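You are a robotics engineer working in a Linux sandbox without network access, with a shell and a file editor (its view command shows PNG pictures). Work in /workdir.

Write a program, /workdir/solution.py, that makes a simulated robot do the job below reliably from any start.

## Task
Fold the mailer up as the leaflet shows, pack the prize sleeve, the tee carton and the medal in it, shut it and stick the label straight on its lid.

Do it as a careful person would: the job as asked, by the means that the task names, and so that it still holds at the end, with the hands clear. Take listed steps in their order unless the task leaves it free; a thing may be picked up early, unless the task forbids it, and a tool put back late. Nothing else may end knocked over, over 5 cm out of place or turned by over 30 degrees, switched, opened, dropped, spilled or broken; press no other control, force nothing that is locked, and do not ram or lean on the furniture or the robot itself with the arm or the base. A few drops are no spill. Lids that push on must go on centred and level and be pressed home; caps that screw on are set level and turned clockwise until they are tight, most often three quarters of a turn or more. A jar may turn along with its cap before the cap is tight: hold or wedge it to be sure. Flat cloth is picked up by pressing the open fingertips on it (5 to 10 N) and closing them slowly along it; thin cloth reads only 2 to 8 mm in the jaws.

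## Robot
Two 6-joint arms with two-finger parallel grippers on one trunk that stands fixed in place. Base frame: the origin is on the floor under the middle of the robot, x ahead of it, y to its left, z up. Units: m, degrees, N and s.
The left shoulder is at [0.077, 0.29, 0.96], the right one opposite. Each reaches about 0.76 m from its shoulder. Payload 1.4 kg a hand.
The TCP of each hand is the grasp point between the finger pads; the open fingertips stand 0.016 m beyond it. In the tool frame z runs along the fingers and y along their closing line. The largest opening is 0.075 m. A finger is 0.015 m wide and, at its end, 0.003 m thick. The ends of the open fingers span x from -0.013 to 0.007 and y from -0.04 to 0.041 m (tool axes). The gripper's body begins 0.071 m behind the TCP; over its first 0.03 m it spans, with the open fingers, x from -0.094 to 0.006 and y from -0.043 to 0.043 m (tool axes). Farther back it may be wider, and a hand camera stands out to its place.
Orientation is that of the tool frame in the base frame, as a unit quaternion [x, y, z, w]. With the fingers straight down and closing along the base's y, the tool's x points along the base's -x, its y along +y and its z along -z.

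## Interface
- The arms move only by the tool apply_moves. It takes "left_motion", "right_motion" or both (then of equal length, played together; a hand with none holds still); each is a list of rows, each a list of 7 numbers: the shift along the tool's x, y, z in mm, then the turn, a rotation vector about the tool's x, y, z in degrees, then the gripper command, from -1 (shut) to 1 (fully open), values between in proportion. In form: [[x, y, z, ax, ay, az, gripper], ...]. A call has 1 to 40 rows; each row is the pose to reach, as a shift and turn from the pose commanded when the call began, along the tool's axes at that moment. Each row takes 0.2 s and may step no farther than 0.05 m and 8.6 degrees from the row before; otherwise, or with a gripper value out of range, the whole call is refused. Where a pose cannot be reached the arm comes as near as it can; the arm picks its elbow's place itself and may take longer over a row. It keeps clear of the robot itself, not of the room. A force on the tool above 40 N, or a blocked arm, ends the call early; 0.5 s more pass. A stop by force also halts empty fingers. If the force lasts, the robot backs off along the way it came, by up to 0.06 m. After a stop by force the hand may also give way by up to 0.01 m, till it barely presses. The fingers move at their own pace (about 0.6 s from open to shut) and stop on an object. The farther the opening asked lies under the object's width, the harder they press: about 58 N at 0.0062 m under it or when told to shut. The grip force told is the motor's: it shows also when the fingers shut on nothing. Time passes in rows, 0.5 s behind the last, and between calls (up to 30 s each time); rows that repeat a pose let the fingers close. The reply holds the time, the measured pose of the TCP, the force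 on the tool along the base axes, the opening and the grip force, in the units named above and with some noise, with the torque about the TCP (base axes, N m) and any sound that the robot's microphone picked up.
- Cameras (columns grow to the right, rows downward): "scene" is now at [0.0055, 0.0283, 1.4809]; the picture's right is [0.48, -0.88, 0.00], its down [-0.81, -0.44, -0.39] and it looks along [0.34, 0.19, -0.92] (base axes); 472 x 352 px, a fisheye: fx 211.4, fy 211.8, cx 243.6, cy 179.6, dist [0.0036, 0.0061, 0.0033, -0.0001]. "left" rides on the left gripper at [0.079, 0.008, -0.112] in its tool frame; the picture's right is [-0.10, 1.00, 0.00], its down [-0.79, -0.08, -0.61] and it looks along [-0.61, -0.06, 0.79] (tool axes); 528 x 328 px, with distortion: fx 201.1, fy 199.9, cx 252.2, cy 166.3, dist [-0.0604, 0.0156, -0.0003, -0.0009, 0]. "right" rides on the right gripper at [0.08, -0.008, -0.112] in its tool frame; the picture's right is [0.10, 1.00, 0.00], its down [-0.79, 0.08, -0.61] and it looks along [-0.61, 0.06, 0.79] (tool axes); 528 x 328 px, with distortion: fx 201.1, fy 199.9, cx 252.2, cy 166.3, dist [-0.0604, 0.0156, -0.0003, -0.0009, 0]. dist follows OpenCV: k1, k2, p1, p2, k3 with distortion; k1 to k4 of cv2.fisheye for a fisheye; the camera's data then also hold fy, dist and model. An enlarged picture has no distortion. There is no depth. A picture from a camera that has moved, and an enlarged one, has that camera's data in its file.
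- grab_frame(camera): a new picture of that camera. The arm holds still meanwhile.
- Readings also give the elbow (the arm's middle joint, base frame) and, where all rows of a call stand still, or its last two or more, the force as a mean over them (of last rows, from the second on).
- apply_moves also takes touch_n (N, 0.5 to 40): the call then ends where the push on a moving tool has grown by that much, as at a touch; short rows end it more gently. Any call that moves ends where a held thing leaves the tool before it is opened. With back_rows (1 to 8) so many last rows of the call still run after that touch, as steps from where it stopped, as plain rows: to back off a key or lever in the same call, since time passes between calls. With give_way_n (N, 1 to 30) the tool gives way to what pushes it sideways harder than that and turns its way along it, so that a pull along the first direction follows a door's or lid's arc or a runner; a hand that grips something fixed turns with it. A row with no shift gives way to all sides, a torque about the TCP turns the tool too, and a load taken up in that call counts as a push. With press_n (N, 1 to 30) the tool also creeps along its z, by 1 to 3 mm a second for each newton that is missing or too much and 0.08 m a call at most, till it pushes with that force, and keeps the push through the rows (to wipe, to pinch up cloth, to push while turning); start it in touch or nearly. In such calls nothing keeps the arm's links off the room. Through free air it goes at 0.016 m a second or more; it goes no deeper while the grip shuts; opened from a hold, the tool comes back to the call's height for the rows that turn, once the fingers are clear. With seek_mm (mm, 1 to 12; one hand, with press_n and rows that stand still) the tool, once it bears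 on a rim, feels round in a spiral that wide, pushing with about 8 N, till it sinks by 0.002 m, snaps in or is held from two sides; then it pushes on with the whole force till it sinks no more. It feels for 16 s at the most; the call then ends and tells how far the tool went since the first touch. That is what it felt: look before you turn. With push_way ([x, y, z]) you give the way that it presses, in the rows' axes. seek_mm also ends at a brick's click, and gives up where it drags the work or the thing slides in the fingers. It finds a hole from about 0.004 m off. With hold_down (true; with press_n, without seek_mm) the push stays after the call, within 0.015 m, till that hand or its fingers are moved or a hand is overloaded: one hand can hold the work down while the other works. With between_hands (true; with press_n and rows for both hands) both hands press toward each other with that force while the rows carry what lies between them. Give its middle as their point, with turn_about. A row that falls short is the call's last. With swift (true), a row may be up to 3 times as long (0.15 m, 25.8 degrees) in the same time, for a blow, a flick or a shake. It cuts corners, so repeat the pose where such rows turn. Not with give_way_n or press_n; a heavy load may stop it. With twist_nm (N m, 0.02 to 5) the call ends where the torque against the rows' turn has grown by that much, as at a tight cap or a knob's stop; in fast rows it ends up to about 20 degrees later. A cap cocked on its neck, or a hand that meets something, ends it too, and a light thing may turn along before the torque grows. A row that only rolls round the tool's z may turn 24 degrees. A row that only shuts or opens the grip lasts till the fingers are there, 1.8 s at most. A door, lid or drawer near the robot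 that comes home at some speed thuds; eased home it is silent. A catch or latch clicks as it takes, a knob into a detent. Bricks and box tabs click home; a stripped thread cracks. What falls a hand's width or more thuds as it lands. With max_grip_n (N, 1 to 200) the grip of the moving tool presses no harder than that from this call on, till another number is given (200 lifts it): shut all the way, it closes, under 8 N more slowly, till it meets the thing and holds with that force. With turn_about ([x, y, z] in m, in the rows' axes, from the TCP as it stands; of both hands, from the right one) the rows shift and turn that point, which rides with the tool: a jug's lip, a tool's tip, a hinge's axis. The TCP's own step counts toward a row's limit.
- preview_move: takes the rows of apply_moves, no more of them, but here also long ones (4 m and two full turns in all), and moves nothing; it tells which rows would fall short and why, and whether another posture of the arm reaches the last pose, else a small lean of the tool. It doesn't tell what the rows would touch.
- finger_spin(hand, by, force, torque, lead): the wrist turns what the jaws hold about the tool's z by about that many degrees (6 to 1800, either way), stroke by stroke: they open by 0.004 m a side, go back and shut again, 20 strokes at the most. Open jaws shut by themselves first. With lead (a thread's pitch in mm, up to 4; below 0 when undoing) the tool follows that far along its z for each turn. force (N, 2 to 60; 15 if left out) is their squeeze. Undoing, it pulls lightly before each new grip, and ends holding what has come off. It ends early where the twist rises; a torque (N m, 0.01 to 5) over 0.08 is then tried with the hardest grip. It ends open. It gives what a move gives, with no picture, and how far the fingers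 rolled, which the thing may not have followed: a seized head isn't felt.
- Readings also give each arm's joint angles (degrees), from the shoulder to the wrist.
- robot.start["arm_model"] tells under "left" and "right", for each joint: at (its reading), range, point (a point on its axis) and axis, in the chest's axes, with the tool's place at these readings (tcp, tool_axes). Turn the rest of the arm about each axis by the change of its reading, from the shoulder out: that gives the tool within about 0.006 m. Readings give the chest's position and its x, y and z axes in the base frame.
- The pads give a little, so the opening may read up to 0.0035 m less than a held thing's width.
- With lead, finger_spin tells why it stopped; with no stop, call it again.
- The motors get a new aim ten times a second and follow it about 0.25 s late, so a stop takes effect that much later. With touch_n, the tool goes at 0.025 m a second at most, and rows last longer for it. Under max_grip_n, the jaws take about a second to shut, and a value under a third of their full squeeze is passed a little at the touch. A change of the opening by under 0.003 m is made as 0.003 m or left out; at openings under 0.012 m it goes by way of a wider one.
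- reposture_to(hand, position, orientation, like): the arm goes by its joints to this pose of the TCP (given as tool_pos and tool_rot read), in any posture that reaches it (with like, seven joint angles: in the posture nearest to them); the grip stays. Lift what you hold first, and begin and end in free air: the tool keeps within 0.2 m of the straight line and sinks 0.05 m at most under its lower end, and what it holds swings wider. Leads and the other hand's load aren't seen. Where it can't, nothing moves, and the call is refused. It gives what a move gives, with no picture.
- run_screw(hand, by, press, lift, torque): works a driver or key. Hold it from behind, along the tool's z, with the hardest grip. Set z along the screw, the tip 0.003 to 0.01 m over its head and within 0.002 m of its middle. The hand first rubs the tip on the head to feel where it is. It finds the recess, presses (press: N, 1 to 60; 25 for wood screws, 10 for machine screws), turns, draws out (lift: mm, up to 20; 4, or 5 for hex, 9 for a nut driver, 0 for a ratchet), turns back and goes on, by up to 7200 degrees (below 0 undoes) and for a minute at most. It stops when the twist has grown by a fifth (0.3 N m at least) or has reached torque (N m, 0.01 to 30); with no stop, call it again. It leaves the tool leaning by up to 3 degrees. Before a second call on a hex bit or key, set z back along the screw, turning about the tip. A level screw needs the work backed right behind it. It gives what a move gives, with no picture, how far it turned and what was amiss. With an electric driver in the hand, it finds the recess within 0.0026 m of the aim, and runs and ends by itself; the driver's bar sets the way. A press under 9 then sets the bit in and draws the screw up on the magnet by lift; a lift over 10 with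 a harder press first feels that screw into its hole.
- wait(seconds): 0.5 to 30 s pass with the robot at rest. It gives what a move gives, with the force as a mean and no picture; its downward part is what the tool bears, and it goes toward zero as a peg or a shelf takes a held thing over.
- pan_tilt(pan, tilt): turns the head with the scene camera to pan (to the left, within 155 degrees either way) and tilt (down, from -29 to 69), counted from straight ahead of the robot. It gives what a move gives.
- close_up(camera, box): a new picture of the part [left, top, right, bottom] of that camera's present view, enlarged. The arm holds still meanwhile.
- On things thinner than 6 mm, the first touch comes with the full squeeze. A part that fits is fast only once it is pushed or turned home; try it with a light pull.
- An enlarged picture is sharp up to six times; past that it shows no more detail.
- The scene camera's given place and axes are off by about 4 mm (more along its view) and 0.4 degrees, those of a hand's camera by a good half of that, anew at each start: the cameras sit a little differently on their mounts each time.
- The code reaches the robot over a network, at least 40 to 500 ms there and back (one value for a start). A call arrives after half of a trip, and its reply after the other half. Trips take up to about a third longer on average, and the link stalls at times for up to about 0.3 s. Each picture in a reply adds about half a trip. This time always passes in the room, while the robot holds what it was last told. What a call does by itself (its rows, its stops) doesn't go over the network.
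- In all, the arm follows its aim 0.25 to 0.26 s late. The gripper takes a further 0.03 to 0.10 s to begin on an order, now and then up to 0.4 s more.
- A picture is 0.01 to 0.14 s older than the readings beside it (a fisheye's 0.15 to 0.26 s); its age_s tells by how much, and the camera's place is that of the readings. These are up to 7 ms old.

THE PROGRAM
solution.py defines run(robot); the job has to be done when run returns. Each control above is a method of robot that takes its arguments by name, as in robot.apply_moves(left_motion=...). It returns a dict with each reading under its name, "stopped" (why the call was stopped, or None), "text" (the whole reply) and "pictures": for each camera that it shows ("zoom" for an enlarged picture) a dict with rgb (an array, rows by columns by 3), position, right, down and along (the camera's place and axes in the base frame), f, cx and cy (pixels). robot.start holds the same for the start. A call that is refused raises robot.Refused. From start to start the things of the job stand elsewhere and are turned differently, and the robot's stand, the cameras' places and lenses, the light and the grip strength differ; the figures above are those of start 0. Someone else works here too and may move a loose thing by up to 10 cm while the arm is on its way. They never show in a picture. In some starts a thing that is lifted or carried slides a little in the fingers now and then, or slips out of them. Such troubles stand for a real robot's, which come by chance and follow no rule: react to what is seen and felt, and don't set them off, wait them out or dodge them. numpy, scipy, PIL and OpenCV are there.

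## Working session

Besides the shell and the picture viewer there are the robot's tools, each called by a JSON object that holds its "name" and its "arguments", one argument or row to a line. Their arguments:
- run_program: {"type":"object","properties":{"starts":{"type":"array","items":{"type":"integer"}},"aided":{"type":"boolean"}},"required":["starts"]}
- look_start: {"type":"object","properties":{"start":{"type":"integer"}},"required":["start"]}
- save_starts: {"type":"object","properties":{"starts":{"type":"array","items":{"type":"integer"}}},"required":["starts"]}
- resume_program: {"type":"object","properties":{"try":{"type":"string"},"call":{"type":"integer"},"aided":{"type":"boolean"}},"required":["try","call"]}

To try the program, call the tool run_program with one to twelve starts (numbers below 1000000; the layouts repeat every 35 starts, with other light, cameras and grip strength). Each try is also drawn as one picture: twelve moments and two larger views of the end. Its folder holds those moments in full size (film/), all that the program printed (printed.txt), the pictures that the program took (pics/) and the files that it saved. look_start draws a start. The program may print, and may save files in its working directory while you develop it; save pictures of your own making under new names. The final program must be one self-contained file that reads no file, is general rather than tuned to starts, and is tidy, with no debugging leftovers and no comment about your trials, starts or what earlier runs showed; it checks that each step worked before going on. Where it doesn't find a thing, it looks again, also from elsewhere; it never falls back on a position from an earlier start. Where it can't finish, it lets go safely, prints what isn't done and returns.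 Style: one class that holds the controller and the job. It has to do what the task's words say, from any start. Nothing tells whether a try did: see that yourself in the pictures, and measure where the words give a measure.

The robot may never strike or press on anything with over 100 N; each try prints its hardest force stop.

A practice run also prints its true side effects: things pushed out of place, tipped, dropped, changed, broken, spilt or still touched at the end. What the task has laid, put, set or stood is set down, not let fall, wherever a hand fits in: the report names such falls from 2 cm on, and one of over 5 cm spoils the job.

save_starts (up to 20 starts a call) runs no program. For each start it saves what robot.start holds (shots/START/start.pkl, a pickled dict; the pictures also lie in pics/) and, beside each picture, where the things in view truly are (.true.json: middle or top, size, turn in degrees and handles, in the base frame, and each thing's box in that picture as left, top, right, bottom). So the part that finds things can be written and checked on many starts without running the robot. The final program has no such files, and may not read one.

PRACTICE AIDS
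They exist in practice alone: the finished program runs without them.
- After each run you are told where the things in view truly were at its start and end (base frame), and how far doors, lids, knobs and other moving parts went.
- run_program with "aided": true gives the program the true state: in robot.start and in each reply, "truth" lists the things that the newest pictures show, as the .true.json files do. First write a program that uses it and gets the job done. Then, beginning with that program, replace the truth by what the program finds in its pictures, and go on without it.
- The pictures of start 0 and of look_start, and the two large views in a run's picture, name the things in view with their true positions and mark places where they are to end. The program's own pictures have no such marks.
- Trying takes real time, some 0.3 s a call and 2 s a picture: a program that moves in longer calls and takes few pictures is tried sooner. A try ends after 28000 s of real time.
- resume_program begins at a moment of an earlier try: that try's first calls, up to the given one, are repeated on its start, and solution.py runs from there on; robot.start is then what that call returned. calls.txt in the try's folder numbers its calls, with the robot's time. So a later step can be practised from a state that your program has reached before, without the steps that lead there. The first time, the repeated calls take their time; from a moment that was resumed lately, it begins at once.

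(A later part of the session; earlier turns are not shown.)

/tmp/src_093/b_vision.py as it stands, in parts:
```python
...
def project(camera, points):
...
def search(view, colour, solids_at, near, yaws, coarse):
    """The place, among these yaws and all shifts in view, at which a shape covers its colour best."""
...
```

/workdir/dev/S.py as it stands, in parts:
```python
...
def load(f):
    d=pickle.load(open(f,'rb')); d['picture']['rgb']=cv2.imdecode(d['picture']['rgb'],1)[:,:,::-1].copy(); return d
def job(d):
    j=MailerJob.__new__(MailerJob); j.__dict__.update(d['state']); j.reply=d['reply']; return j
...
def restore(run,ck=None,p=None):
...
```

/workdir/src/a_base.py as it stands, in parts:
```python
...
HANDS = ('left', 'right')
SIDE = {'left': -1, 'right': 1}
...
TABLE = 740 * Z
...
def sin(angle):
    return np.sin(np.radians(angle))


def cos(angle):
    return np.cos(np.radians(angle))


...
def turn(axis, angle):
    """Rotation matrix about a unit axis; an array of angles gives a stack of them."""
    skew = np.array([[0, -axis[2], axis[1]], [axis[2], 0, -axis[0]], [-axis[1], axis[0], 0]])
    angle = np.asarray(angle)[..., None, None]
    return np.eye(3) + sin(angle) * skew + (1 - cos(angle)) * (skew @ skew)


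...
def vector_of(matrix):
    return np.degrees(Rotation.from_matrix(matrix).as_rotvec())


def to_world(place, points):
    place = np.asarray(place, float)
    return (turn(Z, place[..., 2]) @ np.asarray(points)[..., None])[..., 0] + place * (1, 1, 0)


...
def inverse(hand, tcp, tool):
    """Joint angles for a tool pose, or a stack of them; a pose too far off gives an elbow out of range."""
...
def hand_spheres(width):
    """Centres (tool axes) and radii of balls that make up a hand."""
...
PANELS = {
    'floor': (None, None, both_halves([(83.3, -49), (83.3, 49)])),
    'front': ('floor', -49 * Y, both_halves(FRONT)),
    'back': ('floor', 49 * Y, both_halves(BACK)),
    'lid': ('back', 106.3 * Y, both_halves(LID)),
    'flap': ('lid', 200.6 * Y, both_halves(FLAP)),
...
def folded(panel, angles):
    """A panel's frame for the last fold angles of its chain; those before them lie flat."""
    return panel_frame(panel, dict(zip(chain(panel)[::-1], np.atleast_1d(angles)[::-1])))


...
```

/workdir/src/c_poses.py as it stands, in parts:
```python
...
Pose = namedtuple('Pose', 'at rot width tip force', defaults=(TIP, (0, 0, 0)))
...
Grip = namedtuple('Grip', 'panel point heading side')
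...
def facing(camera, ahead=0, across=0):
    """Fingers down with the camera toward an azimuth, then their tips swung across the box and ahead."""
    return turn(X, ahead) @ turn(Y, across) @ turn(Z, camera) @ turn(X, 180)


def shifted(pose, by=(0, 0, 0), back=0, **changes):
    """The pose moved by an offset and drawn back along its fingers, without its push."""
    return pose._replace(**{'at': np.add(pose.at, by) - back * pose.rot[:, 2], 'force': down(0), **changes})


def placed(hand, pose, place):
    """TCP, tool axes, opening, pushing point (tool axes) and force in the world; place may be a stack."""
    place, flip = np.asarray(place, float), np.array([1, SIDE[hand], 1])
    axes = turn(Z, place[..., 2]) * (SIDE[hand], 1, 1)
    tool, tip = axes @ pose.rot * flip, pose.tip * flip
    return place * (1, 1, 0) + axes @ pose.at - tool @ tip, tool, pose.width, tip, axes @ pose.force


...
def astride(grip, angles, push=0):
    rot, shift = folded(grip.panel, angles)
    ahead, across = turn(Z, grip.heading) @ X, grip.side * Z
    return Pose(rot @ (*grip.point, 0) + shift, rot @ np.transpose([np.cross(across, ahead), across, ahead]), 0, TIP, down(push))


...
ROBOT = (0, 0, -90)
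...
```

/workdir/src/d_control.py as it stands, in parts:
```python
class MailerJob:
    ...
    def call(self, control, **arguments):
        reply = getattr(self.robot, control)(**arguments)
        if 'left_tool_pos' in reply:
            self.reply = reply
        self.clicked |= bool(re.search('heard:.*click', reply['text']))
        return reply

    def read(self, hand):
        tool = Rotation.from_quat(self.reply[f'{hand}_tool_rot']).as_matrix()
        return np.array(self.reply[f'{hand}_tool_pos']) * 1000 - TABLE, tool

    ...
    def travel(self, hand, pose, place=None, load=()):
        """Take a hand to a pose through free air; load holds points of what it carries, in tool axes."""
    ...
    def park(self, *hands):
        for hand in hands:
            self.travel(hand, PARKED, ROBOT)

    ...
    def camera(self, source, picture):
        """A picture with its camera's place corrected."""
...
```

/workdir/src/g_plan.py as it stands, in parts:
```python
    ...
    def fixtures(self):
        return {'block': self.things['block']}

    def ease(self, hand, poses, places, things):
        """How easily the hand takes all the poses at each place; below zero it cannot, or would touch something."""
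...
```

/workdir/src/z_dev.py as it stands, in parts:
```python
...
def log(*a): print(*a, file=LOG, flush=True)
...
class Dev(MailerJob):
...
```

```bash
cd /workdir; W=200 dev/lg 110_start157 530 615; grep -E "^(5[4-9][0-9]) " runs/110_start157/moves.txt | cut -c1-190
```

```text
533 grip wing>take>clamp right 2.1
541 watch [405.3 40.9 -78.3] m0.84 err [-3.7 4.9 -0.3] F=90 B=90 Lo=87 Ro=89 Lt=81(95) Rt=76 Li=93(84) Ri=101 Lfe=86(89) Rfe=86 Lbe=82 Rbe=82 Lw=87 Rw=86
541 == STEP 15 folding the flap
546 grip flap>take>clamp right 2.1
552 watch [415.1 47.4 -77.9] m0.87 err [-3.9 4.4 0.1] F=90 B=91 T=55 Lo=87 Ro=89 Lt=81(95) Rt=76 Li=93(84) Ri=101 Lfe=86(89) Rfe=86 Lbe=82 Rbe=82 Lw=87 Rw=86
552 == STEP 16 shutting the lid
565 watch [446.4 70.7 -73. ] m0.83 err [-4.6 4.7 -0. ] F=91 B=90 L=36 T=90(61) Lo=87(90) Ro=89 Lt=79(95) Rt=76 Li=93(84) Ri=101 Lfe=86(89) Rfe=86 Lbe=80 Rbe=81 Lw=87 Rw=86
569 watch [446.8 70.9 -73.1] m0.86 err [-4.2 4.9 -0.1] F=91 B=88 L=36 T=89(61) Lo=87(90) Ro=89 Lt=79(95) Rt=76 Li=93(84) Ri=101 Lfe=86(89) Rfe=86 Lbe=80 Rbe=82 Lw=88 Rw=86
569 FAILED shutting the lid : the lid stands ajar
569 == STEP 16 shutting the lid
586 watch [448. 71. -72.4] m0.87 err [-4. 4. -0.4] F=92 B=91 L=78 T=90(47) Lo=87(90) Ro=90 Lt=79(95) Rt=75 Li=93(84) Ri=101 Lfe=86(89) Rfe=86 Lbe=79 Rbe=82 Lw=87 Rw=86
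590 watch [447.9 71.3 -72.3] m0.86 err [-4.1 4.3 -0.3] F=92 B=91 L=55 T=61(47) Lo=87 Ro=90 Lt=79(95) Rt=74 Li=93(84) Ri=101 Lfe=86(89) Rfe=86 Lbe=80 Rbe=84 Lw=88 Rw=89
590 FAILED shutting the lid : the lid stands ajar
590 == STEP 16 shutting the lid
607 watch [456.4 77.2 -68.4] m0.78 err [-3.6 3.2 -0.4] F=92 B=91 L=78 T=90(47) Lo=86(90) Ro=90 Lt=78(95) Rt=74 Li=93(85) Ri=101 Lfe=85(89) Rfe=86 Lbe=78 Rbe=84 Lw=87 Rw=89
611 watch [456.2 77. -68.4] m0.78 err [-3.8 3. -0.4] F=92 B=91 L=56 T=62(47) Lo=85(90) Ro=90 Lt=77(95) Rt=74 Li=92(85) Ri=101 Lfe=85(89) Rfe=86 Lbe=77 Rbe=84 Lw=87 Rw=89
611 FAILED shutting the lid : the lid stands ajar
611 == STEP 16 shutting the lid
540 fold_wing>release>park>travel l tip [437.1 -86.5 223.9] lag [-1.  -2.3  3.9] w 75.0 F [0. 0. 2.]
543 fold_flap>take>approach>travel r tip [ 65.2  50.9 230.7] lag [-6.5  4.4  3.8] w 44.1 F [-5. -2. -2.]
545 fold_flap>take>move r tip [ 19.9  50.9 182.3] lag [-4.2  4.2  1.4] w 44.1 F [6. 3. 1.]
546 fold_flap>take>clamp>move r tip [ 20.4  51.3 181.1] lag [-3.7  3.9  0.2] w 2.1 F [1. 0. 0.]
547 fold_flap>bend>move r tip [ 19.   38.9 152.6] lag [0.  6.  2.4] w 2.3 F [-0. -0.  8.]
548 fold_flap>bend>wait r tip [ 19.   38.8 152.6] lag [-0.1  6.   2.4] w 2.3 F [ 0. -1.  8.]
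549 fold_flap>bend>move r tip [ 21.   29.4 168.3] lag [-2.4  3.5 -0.3] w 2.1 F [-0. -0. -0.]
550 fold_flap>release>draw_off r tip [ 72.7 -14.5 199.5] lag [-2.6  4.7  1.2] w 23.9 F [ 2.  2. -1.]
551 fold_flap>release>park>travel r tip [ 441.  -275.6  218.4] lag [-0.2  3.1 -1.6] w 74.9 F [-0.  1. -0.]
553 close>shut_lid>tuck_flap>approach>travel r tip [ 76.7  33.7 221.3] lag [-3.9  5.2  1.9] w 55.9 F [-2. -1. -1.]
555 close>shut_lid>tuck_flap>move r tip [  7.2  43.7 186.9] lag [-3.7  4.6  2.4] w 55.9 F [1. 0. 1.]
556 close>shut_lid>tuck_flap>move r tip [ 15.6 -44.   43.3] lag [-20.   -7.  -21.7] w 29.6 F [ 2.  1. -1.]
557 close>shut_lid>tuck_flap>move r tip [ 18.3 -49.4  34.4] lag [-25.  -10.7 -30.6] w 32.7 F [0. 0. 2.]
558 close>shut_lid>tuck_flap>move r tip [ 22.4 -85.1  29. ] lag [-17.4  -7.8 -13.3] w 63.5 F [-2.  1.  1.]
559 close>shut_lid>move r tip [ 19.4 -77.6  34.1] lag [-10.9  -3.5  -8.3] w 63.5 F [-1. -0.  0.]
560 close>shut_lid>move r tip [ 28.2 -87.5  37.2] lag [-23.6 -14.7 -23.7] w 63.5 F [-0. -0. -0.]
561 close>shut_lid>move r tip [  41.2 -118.    22.8] lag [-39.1 -30.6 -39.3] w 63.5 F [-1. -1. -0.]
562 close>shut_lid>wait r tip [  41.2 -118.    22.9] lag [-39.1 -30.6 -39.2] w 63.5 F [-0. -0.  1.]
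563 close>shut_lid>release>draw_off r tip [ 27.7 -72.5 149.2] lag [-2.5  2.5  0.7] w 63.5 F [-0.  0. -2.]
564 close>shut_lid>release>park>travel r tip [ 442.5 -290.2  218.1] lag [-1.1  3.8 -1.9] w 75.0 F [-2.  1. -1.]
566 close>watch_lid>travel l tip [119.3 -34.9  48.7] lag [ 0.2 -0.6  3.7] w 75.0 F [-2. -1.  1.]
568 close>watch_lid>park>travel l tip [ 423.9 -101.3  222.2] lag [ 0.7 -3.4  2.2] w 75.0 F [-2. -1. -1.]
570 close>shut_lid>tuck_flap>bear_on>approach>travel l tip [ 78.2 -15.2 133. ] lag [-0.1 -0.9  3. ] w 0.0 F [0. 1. 0.]
572 close>shut_lid>tuck_flap>bear_on>move l tip [ 80.3 -14.3  58.8] lag [ 0.2  1.2 -0.9] w 0.0 F [-1. -2. 12.]
573 close>shut_lid>tuck_flap>approach>travel l tip [ 80.4 -14.2  58.9] lag [ 0.2  1.3 -0.8] w 0.0 F [ 1. -0. 11.] r tip [ 32.6 -20.4 165.5] lag [-1.3  4.8  3.3] w 56.0 F [-2. -1. -0.]
575 close>shut_lid>tuck_flap>move l tip [ 80.3 -14.2  58.9] lag [ 0.2  1.2 -0.8] w 0.0 F [-0. -1. 12.] r tip [-38.7 -12.4 132.3] lag [-3.7  5.4  5. ] w 56.0 F [1. 0. 0.]
576 close>shut_lid>tuck_flap>move l tip [ 79.9 -13.7  58.6] lag [ 0.8  0.9 -1.2] w 0.0 F [-1.  0. 12.] r tip [-39.  -41.9  56.4] lag [-20.4   0.5  -9.4] w 32.9 F [-5. -4.  9.]
577 close>shut_lid>tuck_flap>move l tip [ 79.8 -13.9  58.7] lag [ 0.7  0.8 -1.1] w 0.0 F [-0. -0. 11.] r tip [-42.5 -58.   62.4] lag [-0.7  3.2 -2.7] w 64.2 F [1. 0. 2.]
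578 close>shut_lid>tuck_flap>release>draw_off l tip [ 76.6 -15.4 133.8] lag [ 0.3 -2.3  3.7] w 0.0 F [ 0. -0. -1.] r tip [-42.6 -58.2  62.3] lag [-0.9  3.2 -2.8] w 64.2 F [0. 0. 3.]
579 close>shut_lid>tuck_flap>release>park>travel l tip [ 424.6 -106.7  222.4] lag [-4.1 -4.   2.4] w 75.0 F [-3. -1. -2.] r tip [-42.6 -58.2  62.3] lag [-0.9  3.2 -2.8] w 64.0 F [1. 0. 2.]
580 close>shut_lid>move r tip [-43.  -58.5  63.3] lag [-1.3  3.5 -1.8] w 64.0 F [0. 1. 1.]
581 close>shut_lid>move r tip [-42.7 -60.4  60.3] lag [-2.   3.  -1.1] w 64.2 F [2. 1. 7.]
582 close>shut_lid>move r tip [-41.4 -61.8  59.9] lag [ 1.2  2.7 -3.1] w 64.2 F [0. 0. 8.]
583 close>shut_lid>wait r tip [-41.4 -61.9  59.7] lag [ 1.1  2.6 -3.3] w 64.2 F [2. 0. 8.]
584 close>shut_lid>release>draw_off r tip [-28.6 -65.2 150.9] lag [-2.5  1.4  2.4] w 64.0 F [-1.  0. -2.]
585 close>shut_lid>release>park>travel r tip [ 430.2 -365.4  218.8] lag [-2.5  2.8 -1.2] w 75.0 F [ 1. -0. -1.]
587 close>watch_lid>travel l tip [120.4 -35.2  48.1] lag [-0.5  0.3  3.1] w 75.0 F [-1.  0.  1.]
589 close>watch_lid>park>travel l tip [ 426.2 -100.1  223.4] lag [-1.5 -3.1  3.4] w 75.0 F [ 0.  0. -0.]
591 close>shut_lid>tuck_flap>bear_on>approach>travel l tip [ 78.2 -14.1 135.5] lag [ 0.9 -0.6  5.5] w 0.0 F [-0.  0.  0.]
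593 close>shut_lid>tuck_flap>bear_on>move l tip [ 80.4 -15.8  58.5] lag [-1.2  0.7 -1.1] w 0.0 F [-3. -1. 14.]
594 close>shut_lid>tuck_flap>approach>travel l tip [ 79.5 -16.4  58.8] lag [-1.6 -0.3 -0.9] w 0.0 F [-2. -0. 12.] r tip [ 32.6 -45.9 145.9] lag [-3.2  4.2  1.5] w 56.0 F [0. 0. 0.]
596 close>shut_lid>tuck_flap>move l tip [ 79.3 -16.6  58.8] lag [-1.7 -0.5 -0.8] w 0.0 F [-0. -0. 13.] r tip [-37.2 -35.7 112.5] lag [-3.   4.   3.2] w 56.0 F [0. 0. 2.]
597 close>shut_lid>tuck_flap>move l tip [ 80.4 -12.7  58.5] lag [ 1.5  1.6 -1.2] w 0.0 F [ 0.  1. 12.] r tip [-33.6 -28.3  72.5] lag [-6.6 -0.9  6.2] w 31.9 F [-4. -7. 13.]
598 close>shut_lid>tuck_flap>move l tip [ 80.3 -12.9  58.6] lag [ 1.4  1.5 -1.1] w 0.0 F [-1. -0. 11.] r tip [-32.4 -55.2  70.3] lag [ -8.9  -3.6 -11.5] w 63.6 F [1. 1. 1.]
599 close>shut_lid>tuck_flap>release>draw_off l tip [ 77.7 -15.9 132.1] lag [-0.5 -1.5  2.1] w 0.0 F [ 1.  1. -1.] r tip [-31.7 -54.9  70. ] lag [ -8.4  -4.2 -11.8] w 63.6 F [-1. -0.  1.]
```

```bash
cd /workdir && cat > dev/tuck.py <<'EOF'
import sys,glob,re,numpy as np
np.set_printoptions(precision=0,suppress=True)
for d in sorted(sum((glob.glob(f'/workdir/runs/{r}_*') for r in sys.argv[1:]),[])):
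    try: L=open(d+'/log.txt').read().split('\n')
    except: continue
    step=0;W={}
    for l in L:
        m=re.search(r'== STEP (\d+)',l)
        if m: step=int(m[1])
        m=re.search(r'watch \[(.*?)\](.*)',l)
        if m: W.setdefault(step,[]).append((np.array(m[1].split(),float),m[2]))
    if not all(k in W for k in (14,15,16)): continue
    a,b,c=W[14][-1][0],W[15][-1][0],W[16][0][0]
    if len(W[15])>1: a=W[15][-2][0]
    loc=lambda p,q:np.r_[np.array([[np.cos(np.radians(p[2])),np.sin(np.radians(p[2]))],[-np.sin(np.radians(p[2])),np.cos(np.radians(p[2]))]])@(q-p)[:2],q[2]-p[2]]
    M=[l for l in open(d+'/moves.txt') if 'tuck_flap>move' in l][:3]
    print(d[-12:],b,'flap',loc(a,b),'tuck',loc(b,c),*re.findall(r' [LT]=\S+',W[15][-1][1]),*[re.sub(' +',' ',re.search(r'tip (.*?\]) lag (.*?\])',l)[k]) for l,k in zip(M,(2,1,1))])
EOF
python3 dev/tuck.py 106 107 108 109 110; ls runs/110_start157/film runs/110_start157/pics | head -20; grep -E "^(55[2-8]) " runs/110_start157/calls.txt
```

```text
106_start108 [399.  48. -77.] flap [-3.  9.  0.] tuck [-3. -1. -3.]  T=49 [-1.6 -0.4 3. ] [ 9.5 -23.8 78.1] [ 8.7 -21.9 77.2]
106_start140 [411.   7. -87.] flap [-3. 11.  0.] tuck [ 4. -9. -3.]  T=36 [-1.3 -0.6 -1.5] [ 15.1 -23.4 77.1] [ 12.6 -20.4 71.3]
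106_start141 [420.   6. -87.] flap [-3.  8.  0.] tuck [ 6. -8. -3.]  T=49 [ 1.2 -0.8 0.8] [ 12. -3.2 115.5] [ 453.5 -168.6 220.2]
106_start142 [418.  30. -83.] flap [-4. 14.  1.] tuck [ 3. -9. -4.]  T=36 [-0.4 0.4 -1. ] [ 14.6 -22.7 79.5] [ 11.8 -20.4 72.4]
106_start144 [427.  25. -83.] flap [-2. 18.  0.] tuck [ 2. -4. -1.]  T=37 [ 2.8 -0. 2.5] [ 13.3 -10.9 91.2] [ 13.2 -19. 71. ]
106_start145 [420.  25. -83.] flap [-1. 11. -0.] tuck [ 2. -2. -3.]  T=36 [-2.2 -0.8 -1.8] [ 12. -23.5 80.9] [ 9.1 -20. 75.1]
106_start146 [411.  48. -77.] flap [-3.  7.  0.] tuck [-0. -1. -1.]  T=36 [-2.2 -0.4 -2.4] [ 14. -22.1 80.1] [ 11.1 -19.9 72.7]
/106_start87 [398. -20. -93.] flap [-1.  2.  1.] tuck [ 3. -5. -3.]  T=36 [-0.6 -0.5 0.5] [ 14.6 -21.9 80.1] [ 11.5 -19.4 73.2]
107_start147 [418.   2. -88.] flap [-4. 14.  1.] tuck [  0. -10.  -6.]  T=37 [ 0.1 -1.8 -0.6] [ 16.1 -24.4 77.8] [ 12.8 -21.6 68.1]
107_start148 [418.  24. -83.] flap [-3. 11.  1.] tuck [ 0. -3. -3.]  T=37 [-0.2 -0.3 -2.3] [ 12.9 -22.8 80.3] [ 10.3 -20.3 74.3]
107_start149 [406.  26. -84.] flap [-2.  3. -0.] tuck [ 3. -5. -2.]  T=56 [-0.1 0.6 5.3] [ 10.4 -21.4 76.3] [ 9.5 -19.7 75.4]
107_start150 [447.  10. -83.] flap [-3. 12.  1.] tuck [ 0. -6. -4.]  T=38 [ 0.8 2.2 -5.4] [ 10. -13.2 82. ] [ 10.1 -18.9 68.4]
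107_start152 [421.  25. -83.] flap [-3. 12. -0.] tuck [  1. -10.  -3.]  T=37 [-1.1 -1.2 -0.3] [ 13.7 4.5 118.3] [ 444.1 -145.3 220.8]
107_start153 [415.  50. -77.] flap [-3.  9.  0.] tuck [1. 0. 0.]  T=36 [-1.3 -1.1 -3.6] [ 14.4 -25. 78.6] [ 11.5 -19.3 73.3]
107_start154 [417.   6. -88.] flap [-5. 11. -0.] tuck [  4. -11.  -6.]  T=37 [1.2 0.2 0.7] [ 15. -21.3 78.3] [ 12.2 -19.2 71.5]
108_start155 [412.  25. -83.] flap [-1.  8.  1.] tuck [  6. -11.  -3.]  T=49 [-0. -0.2 1. ] [ 10.7 -25. 72.1] [ 10.7 -24. 70.1]
108_start156 [416.  51. -77.] flap [-6. 11.  0.] tuck [ 0. 13. -2.]  T=51 [0.6 0.8 1.5] [ 12. -24.8 69.8] [ 9.7 -21.8 70.4]
108_start158 [418.   4. -89.] flap [-1. 13. -0.] tuck [ 2.  1. -3.]  T=37 [-0.7 1.7 7. ] [ 11.5 -24.6 82.3] [ 6.3 -19.9 77.5]
108_start159 [408.   8. -88.] flap [-4. 10.  0.] tuck [ 3. -6. -2.]  T=33 [-0.1 -0.9 -0.9] [ 13.8 -16.2 87.8] [ 13.1 -19.5 71.4]
108_start160 [413.  53. -78.] flap [-6. 10. -0.] tuck [ 2. -5. -3.]  T=36 [ 2.3 -3.6 -1. ] [ 16.2 -10.6 89.2] [ 16.5 -19.4 69.8]
108_start161 [420.  29. -85.] flap [-8. 15. -1.] tuck [ 2. -3. -1.]  T=38 [-1.5 1.1 -1.6] [ 13.4 -14.2 85.2] [ 13. -18.6 72. ]
108_start162 [402.   4. -90.] flap [-4. 10.  0.] tuck [-0. -5. -2.]  T=35 [-1.3 4.1 1.2] [ 9.9 -23.8 78.3] [ 7.1 -20.9 72.8]
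108_start163 [450.  13. -84.] flap [-3. 15. -0.] tuck [-2.  2. -1.]  T=38 [ 0.7 -0.6 3.2] [ 12.7 -24.4 80. ] [ 10.3 -20.8 75.3]
109_start164 [394.   2. -89.] flap [-1.  1.  0.] tuck [ 2. -7. -3.]  T=35 [-2.4 1.2 -0.2] [ 12.2 -20.8 79.8] [ 11.9 -21.4 72.3]
109_start165 [415.  46. -78.] flap [-2. 11. -0.] tuck [ 1. -1. -4.]  T=37 [-0.1 0.9 3.6] [ 9.1 -22. 81.5] [ 6.5 -19.4 76.1]
109_start166 [391.  12. -88.] flap [-3.  2.  0.] tuck [-1. -1. -1.]  T=55 [5.1 4.6 2.8] [ 7.3 -14.7 70.9] [ 7.6 -15.9 67.3]
109_start167 [417.   0. -89.] flap [-2. 11.  0.] tuck [ 3. -7. -2.]  T=37 [-0.4 0.8 1.9] [ 14. -23.2 78.7] [ 10.2 -19.7 73.1]
109_start168 [434. -18. -90.] flap [-3. 13.  0.] tuck [ 2. -7. -3.]  T=38 [-0.3 0.1 3.1] [ 13.6 -16.8 84.3] [ 13.2 -21.1 70.9]
109_start169 [417.  47. -77.] flap [-2. 13.  0.] tuck [-0.  0. -1.]  T=36 [-1.7 -0.6 3.2] [ 13.3 -26.4 80.1] [ 10.3 -20.6 74.8]
109_start171 [419.  32. -87.] flap [-4. 14.  0.] tuck [ 4. -8. -4.]  T=36 [1.1 0.2 3.5] [ 15. -19.7 83.1] [ 12.6 -18.7 72.6]
110_start143 [404.  51. -77.] flap [-4. 12.  0.] tuck [  4. -14.  -5.]  T=36(52) [-0.3 -0.1 -1.5] [ 13.2 0.1 118.1] [426.9 -86.7 220.9]
110_start157 [415.  47. -78.] flap [-4. 11.  0.] tuck [-16.  35.   5.]  T=55 [-3.7 4.6 2.4] [ 15.6 -44. 43.3] [ 18.3 -49.4 34.4]
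110_start166 [403.  13. -88.] flap [-3. 11. -0.] tuck [ 5. -7. -2.]  T=38 [ 1.5 -0.2 5.3] [ 13.2 -18.1 86.3] [ 13. -20.5 72.4]
110_start170 [424.  29. -84.] flap [-3. 18. -0.] tuck [-1.  2. -3.]  T=37 [-1.1 2.5 2.6] [ 9.6 -29.6 75. ] [ 5.5 -25.9 71.7]
110_start171 [415.  27. -84.] flap [-2. 11.  0.] tuck [ 3. -8. -4.]  T=36 [-1.4 -1.1 0.9] [ 14. -21.8 77.9] [ 12.3 -17.7 72.3]
110_start172 [425. -20. -94.] flap [-2. 19. -0.] tuck [ 4. -2. -1.]  T=37 [1.8 0.9 8.1] [ 14.4 -20.9 81.5] [ 11. -16.6 73.8]
110_start173 [412.  46. -77.] flap [-1.  6.  0.] tuck [ 1. -7. -3.]  T=37 [-1.2 -0.6 -3.9] [ 14.5 -2.4 116. ] [434.5 -93.2 220.8]
110_start174 [424. -22. -95.] flap [-3. 18. -0.] tuck [ 4. -5. -3.]  T=37 [ 0.1 -0.3 5.8] [ 11.9 -16.5 87. ] [ 11.6 -20.2 72.4]
runs/110_start157/film:
00_0s.png
01_57s.png
02_114s.png
03_202s.png
04_401s.png
05_550s.png
06_740s.png
07_892s.png
08_1181s.png
09_1425s.png
10_1582s.png
11_1761s.png

runs/110_start157/pics:
000_left.json
000_left.png
000_right.json
000_right.png
000_scene.json
552 1457.8 s close_up
553 1463.1 s apply_moves
554 1463.5 s close_up
555 1466.5 s apply_moves
556 1475.5 s apply_moves
557 1477.1 s apply_moves
558 1481.0 s apply_moves
```

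```bash
cd /workdir && dev/ev 110 | cut -c1-200 | head -40; grep -c "travel>move" runs/1{09,10}_*/moves.txt; grep -E "travel(>move)? (l tip[^r]*)?r tip" runs/110_start157/moves.txt | sed -E 's/l tip.*r tip/r tip/' | awk '{print}' | grep -E "park>travel r|travel>move" | grep -E "tip \[ ?[345][0-9][0-9]|move" | cut -c1-140 | tail -32; grep -rn "reposture" --include=*.py . | head -5
```

```text
== 110_start143 2 clicks
== 110_start157 2 clicks
569 FAILED shutting the lid : the lid stands ajar
590 FAILED shutting the lid : the lid stands ajar
611 FAILED shutting the lid : the lid stands ajar
632 FAILED shutting the lid : the lid stands ajar
653 FAILED shutting the lid : the lid stands ajar
== 110_start166 2 clicks
81 FAILED folding the front wall : the right hand holds 0.0 mm instead of 49 mm
115 ! front>hold_down>stage>push>travel right (row 18: the arm can't take that pose from this posture; short by 0.013 m and 1.0 degrees)
178 ! front>lift>approach>travel left (row 22: the arm would meet the robot's body; short by 0.016 m and 3.0 degrees)
== 110_start170 2 clicks
245 ! ears>bend>move right (row 22: the arm would meet the other arm; short by 0.003 m and 4.0 degrees)
246 ! ears>bend>move right (row 1: the arm would meet the other arm; short by 0.006 m and 5.0 degrees)
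247 ! ears>bend>move right (row 1: the arm would meet the other arm; short by 0.006 m and 5.0 degrees)
== 110_start171 2 clicks
== 110_start172 2 clicks
== 110_start173 2 clicks
== 110_start174 2 clicks
runs/109_start164/moves.txt:6
runs/109_start165/moves.txt:4
runs/109_start166/moves.txt:13
runs/109_start167/moves.txt:2
runs/109_start168/moves.txt:2
runs/109_start169/moves.txt:5
runs/109_start170/moves.txt:0
runs/109_start171/moves.txt:1
runs/110_start143/moves.txt:3
runs/110_start157/moves.txt:6
runs/110_start166/moves.txt:8
runs/110_start170/moves.txt:6
runs/110_start171/moves.txt:0
runs/110_start172/moves.txt:3
runs/110_start173/moves.txt:2
runs/110_start174/moves.txt:0
115 fold_front>hold_down>stage>push>park>travel r tip [ 313.1 -617.7  219.5] lag [-0.6  1.4 -0.5] w 74.7 F [ 1. -0. -0.]
122 fold_front>hold_down>stage>push>park>travel r tip [ 313.8 -620.1  217.3] lag [-1.6 -0.8 -2.7] w 74.5 F [ 1.  0. -0.]
129 fold_front>hold_down>stage>push>park>travel r tip [ 312.8 -619.1  218.9] lag [-1.7  0.6 -1.1] w 75.0 F [2. 0. 0.]
161 fold_handle>hold_down>bear_on>approach>travel>move r tip [133.2   4.2  70.5] lag [1.5 4.2 0.4] w 0.0 F [-1. -2.  0.]
216 fold_handle>release>park>travel r tip [ 319.8 -619.8  223.2] lag [0.2 0.4 3.2] w 75.0 F [ 2. -0.  1.]
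261 fold_ears>release>park>travel r tip [ 546.8 -186.7  221.1] lag [-0.7  2.2  1.1] w 75.0 F [ 1. -1.  0.]
291 fold_ears>park>travel r tip [ 371.3 -168.3  224.8] lag [-0.7  1.1  4.8] w 74.7 F [-0.  0. -1.]
304 fold_side>crease_side>lift>pinch>approach>travel>move r tip [ 44.5 -48.1  38.5] lag [ 1.4 -4.4  1.3] w 2.5 F [-1. -1. 12.]
330 fold_side>release>park>travel r tip [ 567.1 -181.3  222.7] lag [-1.4  1.2  2.7] w 74.9 F [1. 0. 0.]
355 let_go>release>park>travel r tip [ 570.6 -178.1  222.3] lag [3.9 0.2 2.3] w 74.9 F [-1.  2. -1.]
374 fold_side>crease_side>lift>pinch>park>travel r tip [ 571.9 -172.5  224.4] lag [ 4.7 -3.3  4.4] w 74.7 F [ 0. -0. -0.]
375 fold_side>crease_side>lift>pinch>park>travel>move r tip [ 566.5 -178.9  220.3] lag [-2.1  1.9  0.3] w 74.7 F [0. 0. 1.]
386 fold_side>crease_side>lift>pinch>park>travel r tip [ 564.6 -177.2  218. ] lag [-0.8  4.2 -2. ] w 74.7 F [ 0. -0. -0.]
397 fold_side>crease_side>lift>pinch>park>travel r tip [ 568.5 -176.2  218.6] lag [-0.3  0.6 -1.4] w 75.0 F [-1.  0.  1.]
408 fold_side>crease_side>lift>pinch>park>travel r tip [ 568.8 -174.6  216.8] lag [ 1.1  0.3 -3.2] w 75.0 F [ 1. -0.  0.]
422 fold_side>crease_side>release>park>travel r tip [ 566.  -177.8  219.2] lag [-1.9  3.  -0.8] w 75.0 F [-1.  2. -1.]
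434 fold_side>latch_side>park>travel r tip [ 565.3 -176.9  218.9] lag [ 0.1  3.8 -1.1] w 75.0 F [ 2. -1.  0.]
497 pack>set_down>release>park>travel r tip [ 566.5 -192.5  218.5] lag [-0.9  0.9 -1.5] w 75.0 F [-0.  0. -0.]
515 fold_wing>release>park>travel r tip [ 555.1 -224.3  218.5] lag [ 0.2  5.1 -1.5] w 75.0 F [-0.  1. -1.]
538 fold_wing>release>park>travel r tip [ 434.3 -289.5  219.3] lag [-1.5  3.  -0.7] w 74.7 F [ 1. -0.  0.]
551 fold_flap>release>park>travel r tip [ 441.  -275.6  218.4] lag [-0.2  3.1 -1.6] w 74.9 F [-0.  1. -0.]
564 close>shut_lid>release>park>travel r tip [ 442.5 -290.2  218.1] lag [-1.1  3.8 -1.9] w 75.0 F [-2.  1. -1.]
585 close>shut_lid>release>park>travel r tip [ 430.2 -365.4  218.8] lag [-2.5  2.8 -1.2] w 75.0 F [ 1. -0. -1.]
606 close>shut_lid>release>park>travel r tip [ 426.  -370.8  216.6] lag [-1.1  2.7 -3.4] w 75.0 F [ 1. -0. -0.]
627 close>shut_lid>release>park>travel r tip [ 404.2 -408.5  219.4] lag [ 0.   0.7 -0.6] w 75.0 F [ 1. -0. -0.]
648 close>shut_lid>release>park>travel r tip [ 375.4 -443.5  217.7] lag [-0.   1.9 -2.3] w 75.0 F [ 1.  0. -0.]
```

```bash
cd /workdir && cat > src/x7.py <<'EOF'
def _run(self):
    self.call('pan_tilt', pan=0, tilt=60)
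    self.adrift = lambda hand: False
    self.park(*sorted(HANDS, key=lambda hand: SIDE[hand] * self.read(hand)[0][1]))
    hand = 'right'
    def series(tag):
        L = []
        for at, w in [((50, 400, 150), (-90, 20)), ((150, 450, 200), (0, 0, 30)), ((0, 380, 120), (-45, 20, 20)), ((120, 350, 130), (-90, 10)), ((20, 450, 180), (0, 20, 30)), ((100, 400, 120), (-60, 30))]:
            self.travel(hand, Pose(at, facing(*w), 40), ROBOT)
            L.append(np.r_[self.read(hand)[0] - self.sent[hand][0], vector_of(self.read(hand)[1] @ self.sent[hand][1].T)])
        self.park(hand)
        print(tag, np.mean(L, 0), np.std(L, 0), 'park', self.read(hand)[0] - self.sent[hand][0])
    def sync():
        t = self.reply['time_s']; tcp, tool = self.sent[hand]
        r = self.call('reposture_to', hand=hand, position=((tcp + TABLE) / 1000).tolist(), orientation=Rotation.from_matrix(tool).as_quat().tolist(), like=list(self.reply[f'{hand}_joint angles']))
        print('sync', round(r['time_s'] - t, 1), self.read(hand)[0] - self.sent[hand][0], [l[:200] for l in r['text'].split('\n') if not l.startswith(('left_', 'right_', 'chest', 'head', 'time'))])
    series('plain'); series('plain'); sync(); series('synced'); sync(); series('synced')
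    self.sent[hand] = (self.sent[hand][0] + (6, -5, 4), turn(Z, 1.5) @ self.sent[hand][1])
    series('corrupt'); sync(); series('synced'); sync(); series('synced')
Dev.run = _run
EOF
dev/mk x=x7.py
```

```text
(no output)
```

{"name": "run_program", "arguments": {
  "starts": [157],
  "aided": true
}}

```text
start 157: the program ran to its end; ended at 197 s after 56 calls; force stops 0; side effects: none; picture: runs/111_start157/film.png
truly, at the start (base frame, m): mailer middle [0.467, 0.063, 0.741], turned 16.0 degrees; prize sleeve middle [0.584, 0.356, 0.761], turned 58.0 degrees; mailer inside top [0.466, 0.067, 0.743], turned 16.0 degrees; tee carton middle [0.414, 0.441, 0.749], turned -123.0 degrees; medal middle [0.408, -0.268, 0.749], turned 116.0 degrees; label middle [0.508, -0.14, 0.804], turned -90.0 degrees; mailer left lid wing middle [0.335, 0.184, 0.741], turned to 0.0 degrees (shut 90.0, open 0.0); mailer left back ear middle [0.349, 0.107, 0.741], turned to 0.0 degrees (shut 90.0, open 0.0); mailer lid middle [0.424, 0.21, 0.741], turned to -0.0 degrees (shut 90.0, open 0.0); mailer left wall top middle [0.329, 0.022, 0.741], turned to -0.0 degrees (shut 90.0, open 0.0); mailer left inner wall middle [0.299, 0.014, 0.741], turned to -0.0 degrees (shut 90.0, open 0.0); mailer left outer wall middle [0.36, 0.031, 0.741], turned to -0.0 degrees (shut 90.0, open 0.0); mailer tuck flap middle [0.404, 0.279, 0.741], turned to -0.0 degrees (shut 90.0, open 0.0); mailer back wall middle [0.445, 0.137, 0.741], turned to -0.0 degrees (shut 90.0, open 0.0); mailer left front ear middle [0.391, -0.039, 0.741], turned to -0.0 degrees (shut 90.0, open 0.0); mailer right lid wing middle [0.513, 0.236, 0.741], turned to 0.0 degrees (shut 90.0,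 open 0.0)
truly, at the end (base frame, m): mailer middle [0.467, 0.063, 0.741], turned 16.0 degrees; prize sleeve middle [0.584, 0.356, 0.761], turned 58.0 degrees; mailer inside top [0.466, 0.067, 0.743], turned 16.0 degrees; tee carton middle [0.414, 0.441, 0.749], turned -123.0 degrees; medal middle [0.408, -0.268, 0.749], turned 116.0 degrees; label middle [0.508, -0.14, 0.804], turned -90.0 degrees; mailer tuck flap middle [0.404, 0.279, 0.741], turned to -0.0 degrees (shut 90.0, open 0.0); mailer left lid wing middle [0.335, 0.184, 0.741], turned to 0.0 degrees (shut 90.0, open 0.0); mailer lid middle [0.424, 0.21, 0.741], turned to -0.0 degrees (shut 90.0, open 0.0); mailer right lid wing middle [0.513, 0.236, 0.741], turned to 0.0 degrees (shut 90.0, open 0.0); mailer left back ear middle [0.349, 0.107, 0.741], turned to 0.0 degrees (shut 90.0, open 0.0)
truly, parts that move: mailer left lid wing turns from 90 (shut) to 0 (open) degrees: 0 at the start, 0 to 0 on the way, 0 at the end; mailer left back ear turns from 90 (shut) to 0 (open) degrees: 0 at the start, 0 to 0 on the way, 0 at the end; mailer lid turns from 90 (shut) to 0 (open) degrees: -0 at the start, -0 to -0 on the way, -0 at the end; mailer left wall top turns from 90 (shut) to 0 (open) degrees: -0 at the start, -0 to -0 on the way, -0 at the end; mailer left inner wall turns from 90 (shut) to 0 (open) degrees: -0 at the start, -0 to -0 on the way, -0 at the end; mailer left outer wall turns from 90 (shut) to 0 (open) degrees: -0 at the start, -0 to -0 on the way, -0 at the end; mailer tuck flap turns from 90 (shut) to 0 (open) degrees: -0 at the start, -0 to -0 on the way, -0 at the end; mailer back wall turns from 90 (shut) to 0 (open) degrees: -0 at the start, -0 to -0 on the way, -0 at the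 end
plain [-0.8  0.4 -0.9 -0.1  0.2  0.2] [1.3 2.1 1.2 0.2 0.2 0.4] park [-0.8  1.5 -2.3]
plain [-0.6  0.4 -0.7 -0.1  0.2  0.3] [1.6 1.9 1.  0.2 0.2 0.3] park [ 0.2  0.1 -3.6]
sync 1.1 [-0.6  0.1 -1.8] []
synced [-0.4 -0.4 -0.9 -0.1  0.3  0.1] [1.2 1.7 0.5 0.1 0.1 0.4] park [-0.9 -0.  -1. ]
sync 1.2 [-0.8 -0.  -0.9] []
synced [-0.3  0.1 -0.5  0.   0.2  0.1] [1.5 1.5 1.1 0.1 0.1 0.3] park [-0.4  1.7  0.3]
corrupt [ 3.8 -0.4 -4.9 -0.2  0.3 -1.5] [2.  2.4 1.5 0.2 0.2 0.5] park [-7.5  5.4 -7.3]
sync 1.1 [-0.9  0.2 -0.3] []
synced [-0.3 -0.3 -0.7 -0.1  0.2  0.1] [1.3 1.7 1.3 0.1 0.2 0.4] park [-2.1 -0.2 -2. ]
sync 1.2 [-0.8 -0.6 -0.2] []
synced [ 0.3  0.4 -0.6 -0.1  0.1  0.2] [1.  1.3 0.6 0.2 0.2 0.4] park [-1.   1.7 -2.8]
```

```bash
cd /workdir && cat > /tmp/t.py <<'EOF'
exec(open('dev/S.py').read())
ims=[]
for c in (567,588,609):
    d=load(f'runs/110_start157/p_{c:04d}.pkl'); j=job(d); cam=j.camera(d['source'],d['picture']); im=cv2.resize(cam['rgb'],None,fx=2,fy=2)
    T=d['truth']; L,F=T.get('mailer lid',{}).get('now',55),T.get('mailer tuck flap',{}).get('now',47); print(L,F)
    for p,a in (('lid',(90,L)),('flap',(90,L,F))):
        rot,sh=folded(p,a); pts=to_world(j.box,[rot@(x,y,0)+sh for x,y in PANELS[p][2]])
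        cv2.polylines(im,[np.int32(project(cam,pts)*2)],True,(255,0,0),1)
    ims.append(im[:, 100:956])
cv2.imwrite('/tmp/a.png',cv2.resize(np.hstack(ims[:2]),None,fx=.8,fy=.8)[:,:,::-1])
EOF
python3 /tmp/t.py
```

```text
37.2 61.4
53.5 47.2
54.0 47.1
```

View /tmp/a.png

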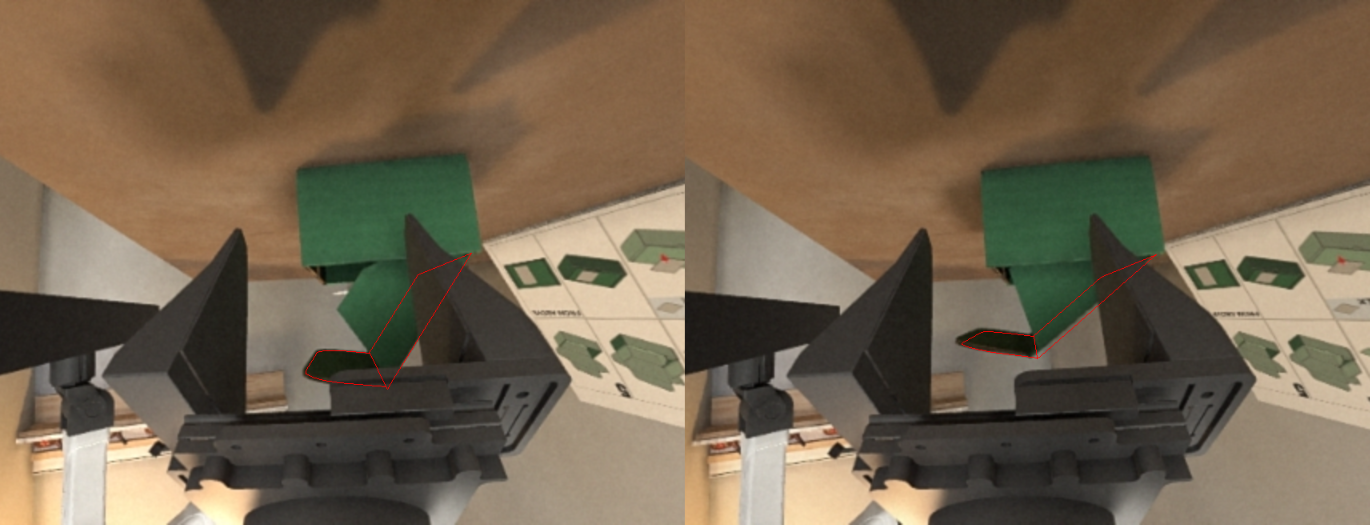

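```bash
cd /workdir && cat > /tmp/t.py <<'EOF'
exec(open('dev/S.py').read())
j=restore('110_start157',552); j.things=j.fixtures()
places=np.array([(405,40,-78),(446,70,-73),(390,0,-90),(435,0,-84),(475,0,-84),(405,-20,-96)],float)
for pt,h in (((25,228.6),225),((40,226),200),((45,226),180),((45,226),165)):
  for side in (1,):
    g=Grip('flap',pt,h,side); print(g)
    for a in ((88,60,55),(88,50,55),(88,36,55),(88,20,60),(88,0,75),(88,-24,95),(88,-24,70)):
        p=astride(g,a); ps=[p,shifted(p,back=55,width=50)]
        zmin=min((placed('right',q,places[0])[0]+hand_spheres(50)[0]@placed('right',q,places[0])[1].T)[:,2].__sub__(hand_spheres(50)[1]).min() for q in ps)
        print('  ',a,j.ease('right',ps,places,{}),'block',j.ease('right',ps,places[:2],j.things),'zmin',round(zmin),inverse('right',*placed('right',p,places[0])[:2]).round())
EOF
python3 /tmp/t.py
```

```text
Grip(panel='flap', point=(25, 228.6), heading=225, side=1)
   (88, 60, 55) [-57.1 -45.1 -64.6 -58.1 -50.4 -64. ] block [-57.1 -45.1] zmin -29 [  46.   85.  134. -145.   77. -103.]
   (88, 50, 55) [-47.6 -34.7 -56.3 -48.8 -40.3 -55.4] block [-47.6 -34.7] zmin 25 [  46.   72.  144. -136.   78.  -97.]
   (88, 36, 55) [-23.5 -11.1 -32.8 -24.6 -16.5 -32.1] block [-23.5 -11.1] zmin 86 [  44.   50.  152. -112.   77.  -89.]
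   (88, 20, 60) [ -1.4   9.  -11.3  -2.2   4.5 -11. ] block [-1.4  9. ] zmin 113 [ 41.  31. 151. -83.  74. -84.]
   (88, 0, 75) [ 7.4  9.  -3.7  6.4  9.  -4.2] block [7.4 9. ] zmin 124 [ 38.  27. 143. -67.  70. -82.]
   (88, -24, 95) [9.  9.  4.8 9.  9.  3.7] block [9. 9.] zmin 120 [ 35.  30. 133. -57.  67. -81.]
   (88, -24, 70) [9. 9. 9. 9. 9. 9.] block [9. 9.] zmin 137 [ 32.  23. 114. -12.  61. -73.]
Grip(panel='flap', point=(40, 226), heading=200, side=1)
   (88, 60, 55) [-48.6 -35.7 -61.2 -49.7 -41.2 -62.2] block [-48.6 -35.7] zmin 4 [  26.   77.  135. -137.   33. -100.]
   (88, 50, 55) [-38.4 -24.5 -53.5 -39.5 -30.5 -55. ] block [-38.4 -24.5] zmin 41 [  26.   66.  142. -126.   34.  -96.]
   (88, 36, 55) [-17.3  -7.3 -33.9 -18.3  -9.7 -36.1] block [-17.3  -7.3] zmin 86 [  25.   49.  147. -105.   33.  -90.]
   (88, 20, 60) [  5.3   9.   -9.6   4.6   9.  -12.1] block [5.3 9. ] zmin 107 [ 24.  37. 143. -83.  32. -85.]
   (88, 0, 75) [9.  9.  3.3 9.  9.  0.5] block [9. 9.] zmin 117 [ 23.  35. 135. -69.  30. -84.]
   (88, -24, 95) [9. 9. 9. 9. 9. 9.] block [9. 9.] zmin 111 [ 22.  39. 124. -59.  29. -83.]
   (88, -24, 70) [9. 9. 9. 9. 9. 9.] block [9. 9.] zmin 108 [ 21.  33. 112. -22.  27. -76.]
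Grip(panel='flap', point=(45, 226), heading=180, side=1)
   (88, 60, 55) [-19.3 -33.6 -37.1 -20.2 -11.3 -40.2] block [-19.3 -33.6] zmin 23 [  18.   65.  133. -107.    6. -113.]
   (88, 50, 55) [-14.8 -36.5 -32.1 -15.7 -27.9 -35.1] block [-14.8 -36.5] zmin 52 [  18.   58.  134. -103.    6. -103.]
   (88, 36, 55) [-26.2 -43.  -22.2 -25.4 -34.1 -25. ] block [-26.2 -43. ] zmin 85 [ 18.  51. 134. -95.   6. -89.]
   (88, 20, 60) [-34.1 -53.  -11.2 -33.3 -42.5 -13.6] block [-34.1 -53. ] zmin 103 [ 17.  46. 129. -86.   5. -78.]
   (88, 0, 75) [-42.9 -75.9  -3.9 -42.  -53.6  -6.7] block [-42.9 -75.9] zmin 106 [ 17.  47. 121. -78.   5. -73.]
   (88, -24, 95) [-54.5 -91.7   0.8 -53.1 -77.7  -0.3] block [-54.5 -91.7] zmin 92 [ 16.  52. 109. -72.   4. -69.]
   (88, -24, 70) [-64.4 -82.6   0.7 -62.3 -86.6   3.1] block [-64.4 -82.6] zmin 71 [ 16.  50. 105. -65.   4. -44.]
Grip(panel='flap', point=(45, 226), heading=165, side=1)
   (88, 60, 55) [-14.  -22.3 -35.9 -13.4 -23.8 -54.6] block [-14.  -22.3] zmin 35 [17. 65. 88. 85. 11. 99.]
   (88, 50, 55) [-14.4 -38.4 -24.4 -13.8 -25.  -43.5] block [-14.4 -38.4] zmin 58 [ 16.  68.  82. 102.  11.  95.]
   (88, 36, 55) [-38.4 -67.7 -26.2 -37.4 -48.5 -37.1] block [-38.4 -67.7] zmin 85 [ 16.  72.  73. 126.  11.  90.]
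   (88, 20, 60) [-58.6 -90.8 -62.6 -57.2 -71.  -91.2] block [-58.6 -90.8] zmin 96 [ 16.  77.  63. 147.  11.  86.]
   (88, 0, 75) [-75.5 -74.4 -73.1 -73.5 -86.8 -89.6] block [-75.5 -74.4] zmin 92 [ 16.  86.  43. 163.  12.  85.]
   (88, -24, 95) [-81.3 -82.5 -82.8 -83.2 -66.9 -91.4] block [-81.3 -82.5] zmin 76 [  15.  109.   -3. -169.   12.   84.]
   (88, -24, 70) [-60.4 -72.9 -76.2 -62.4 -46.8 -70.1] block [-60.4 -72.9] zmin 38 [  15.  106.    9. -148.   13.   79.]
```

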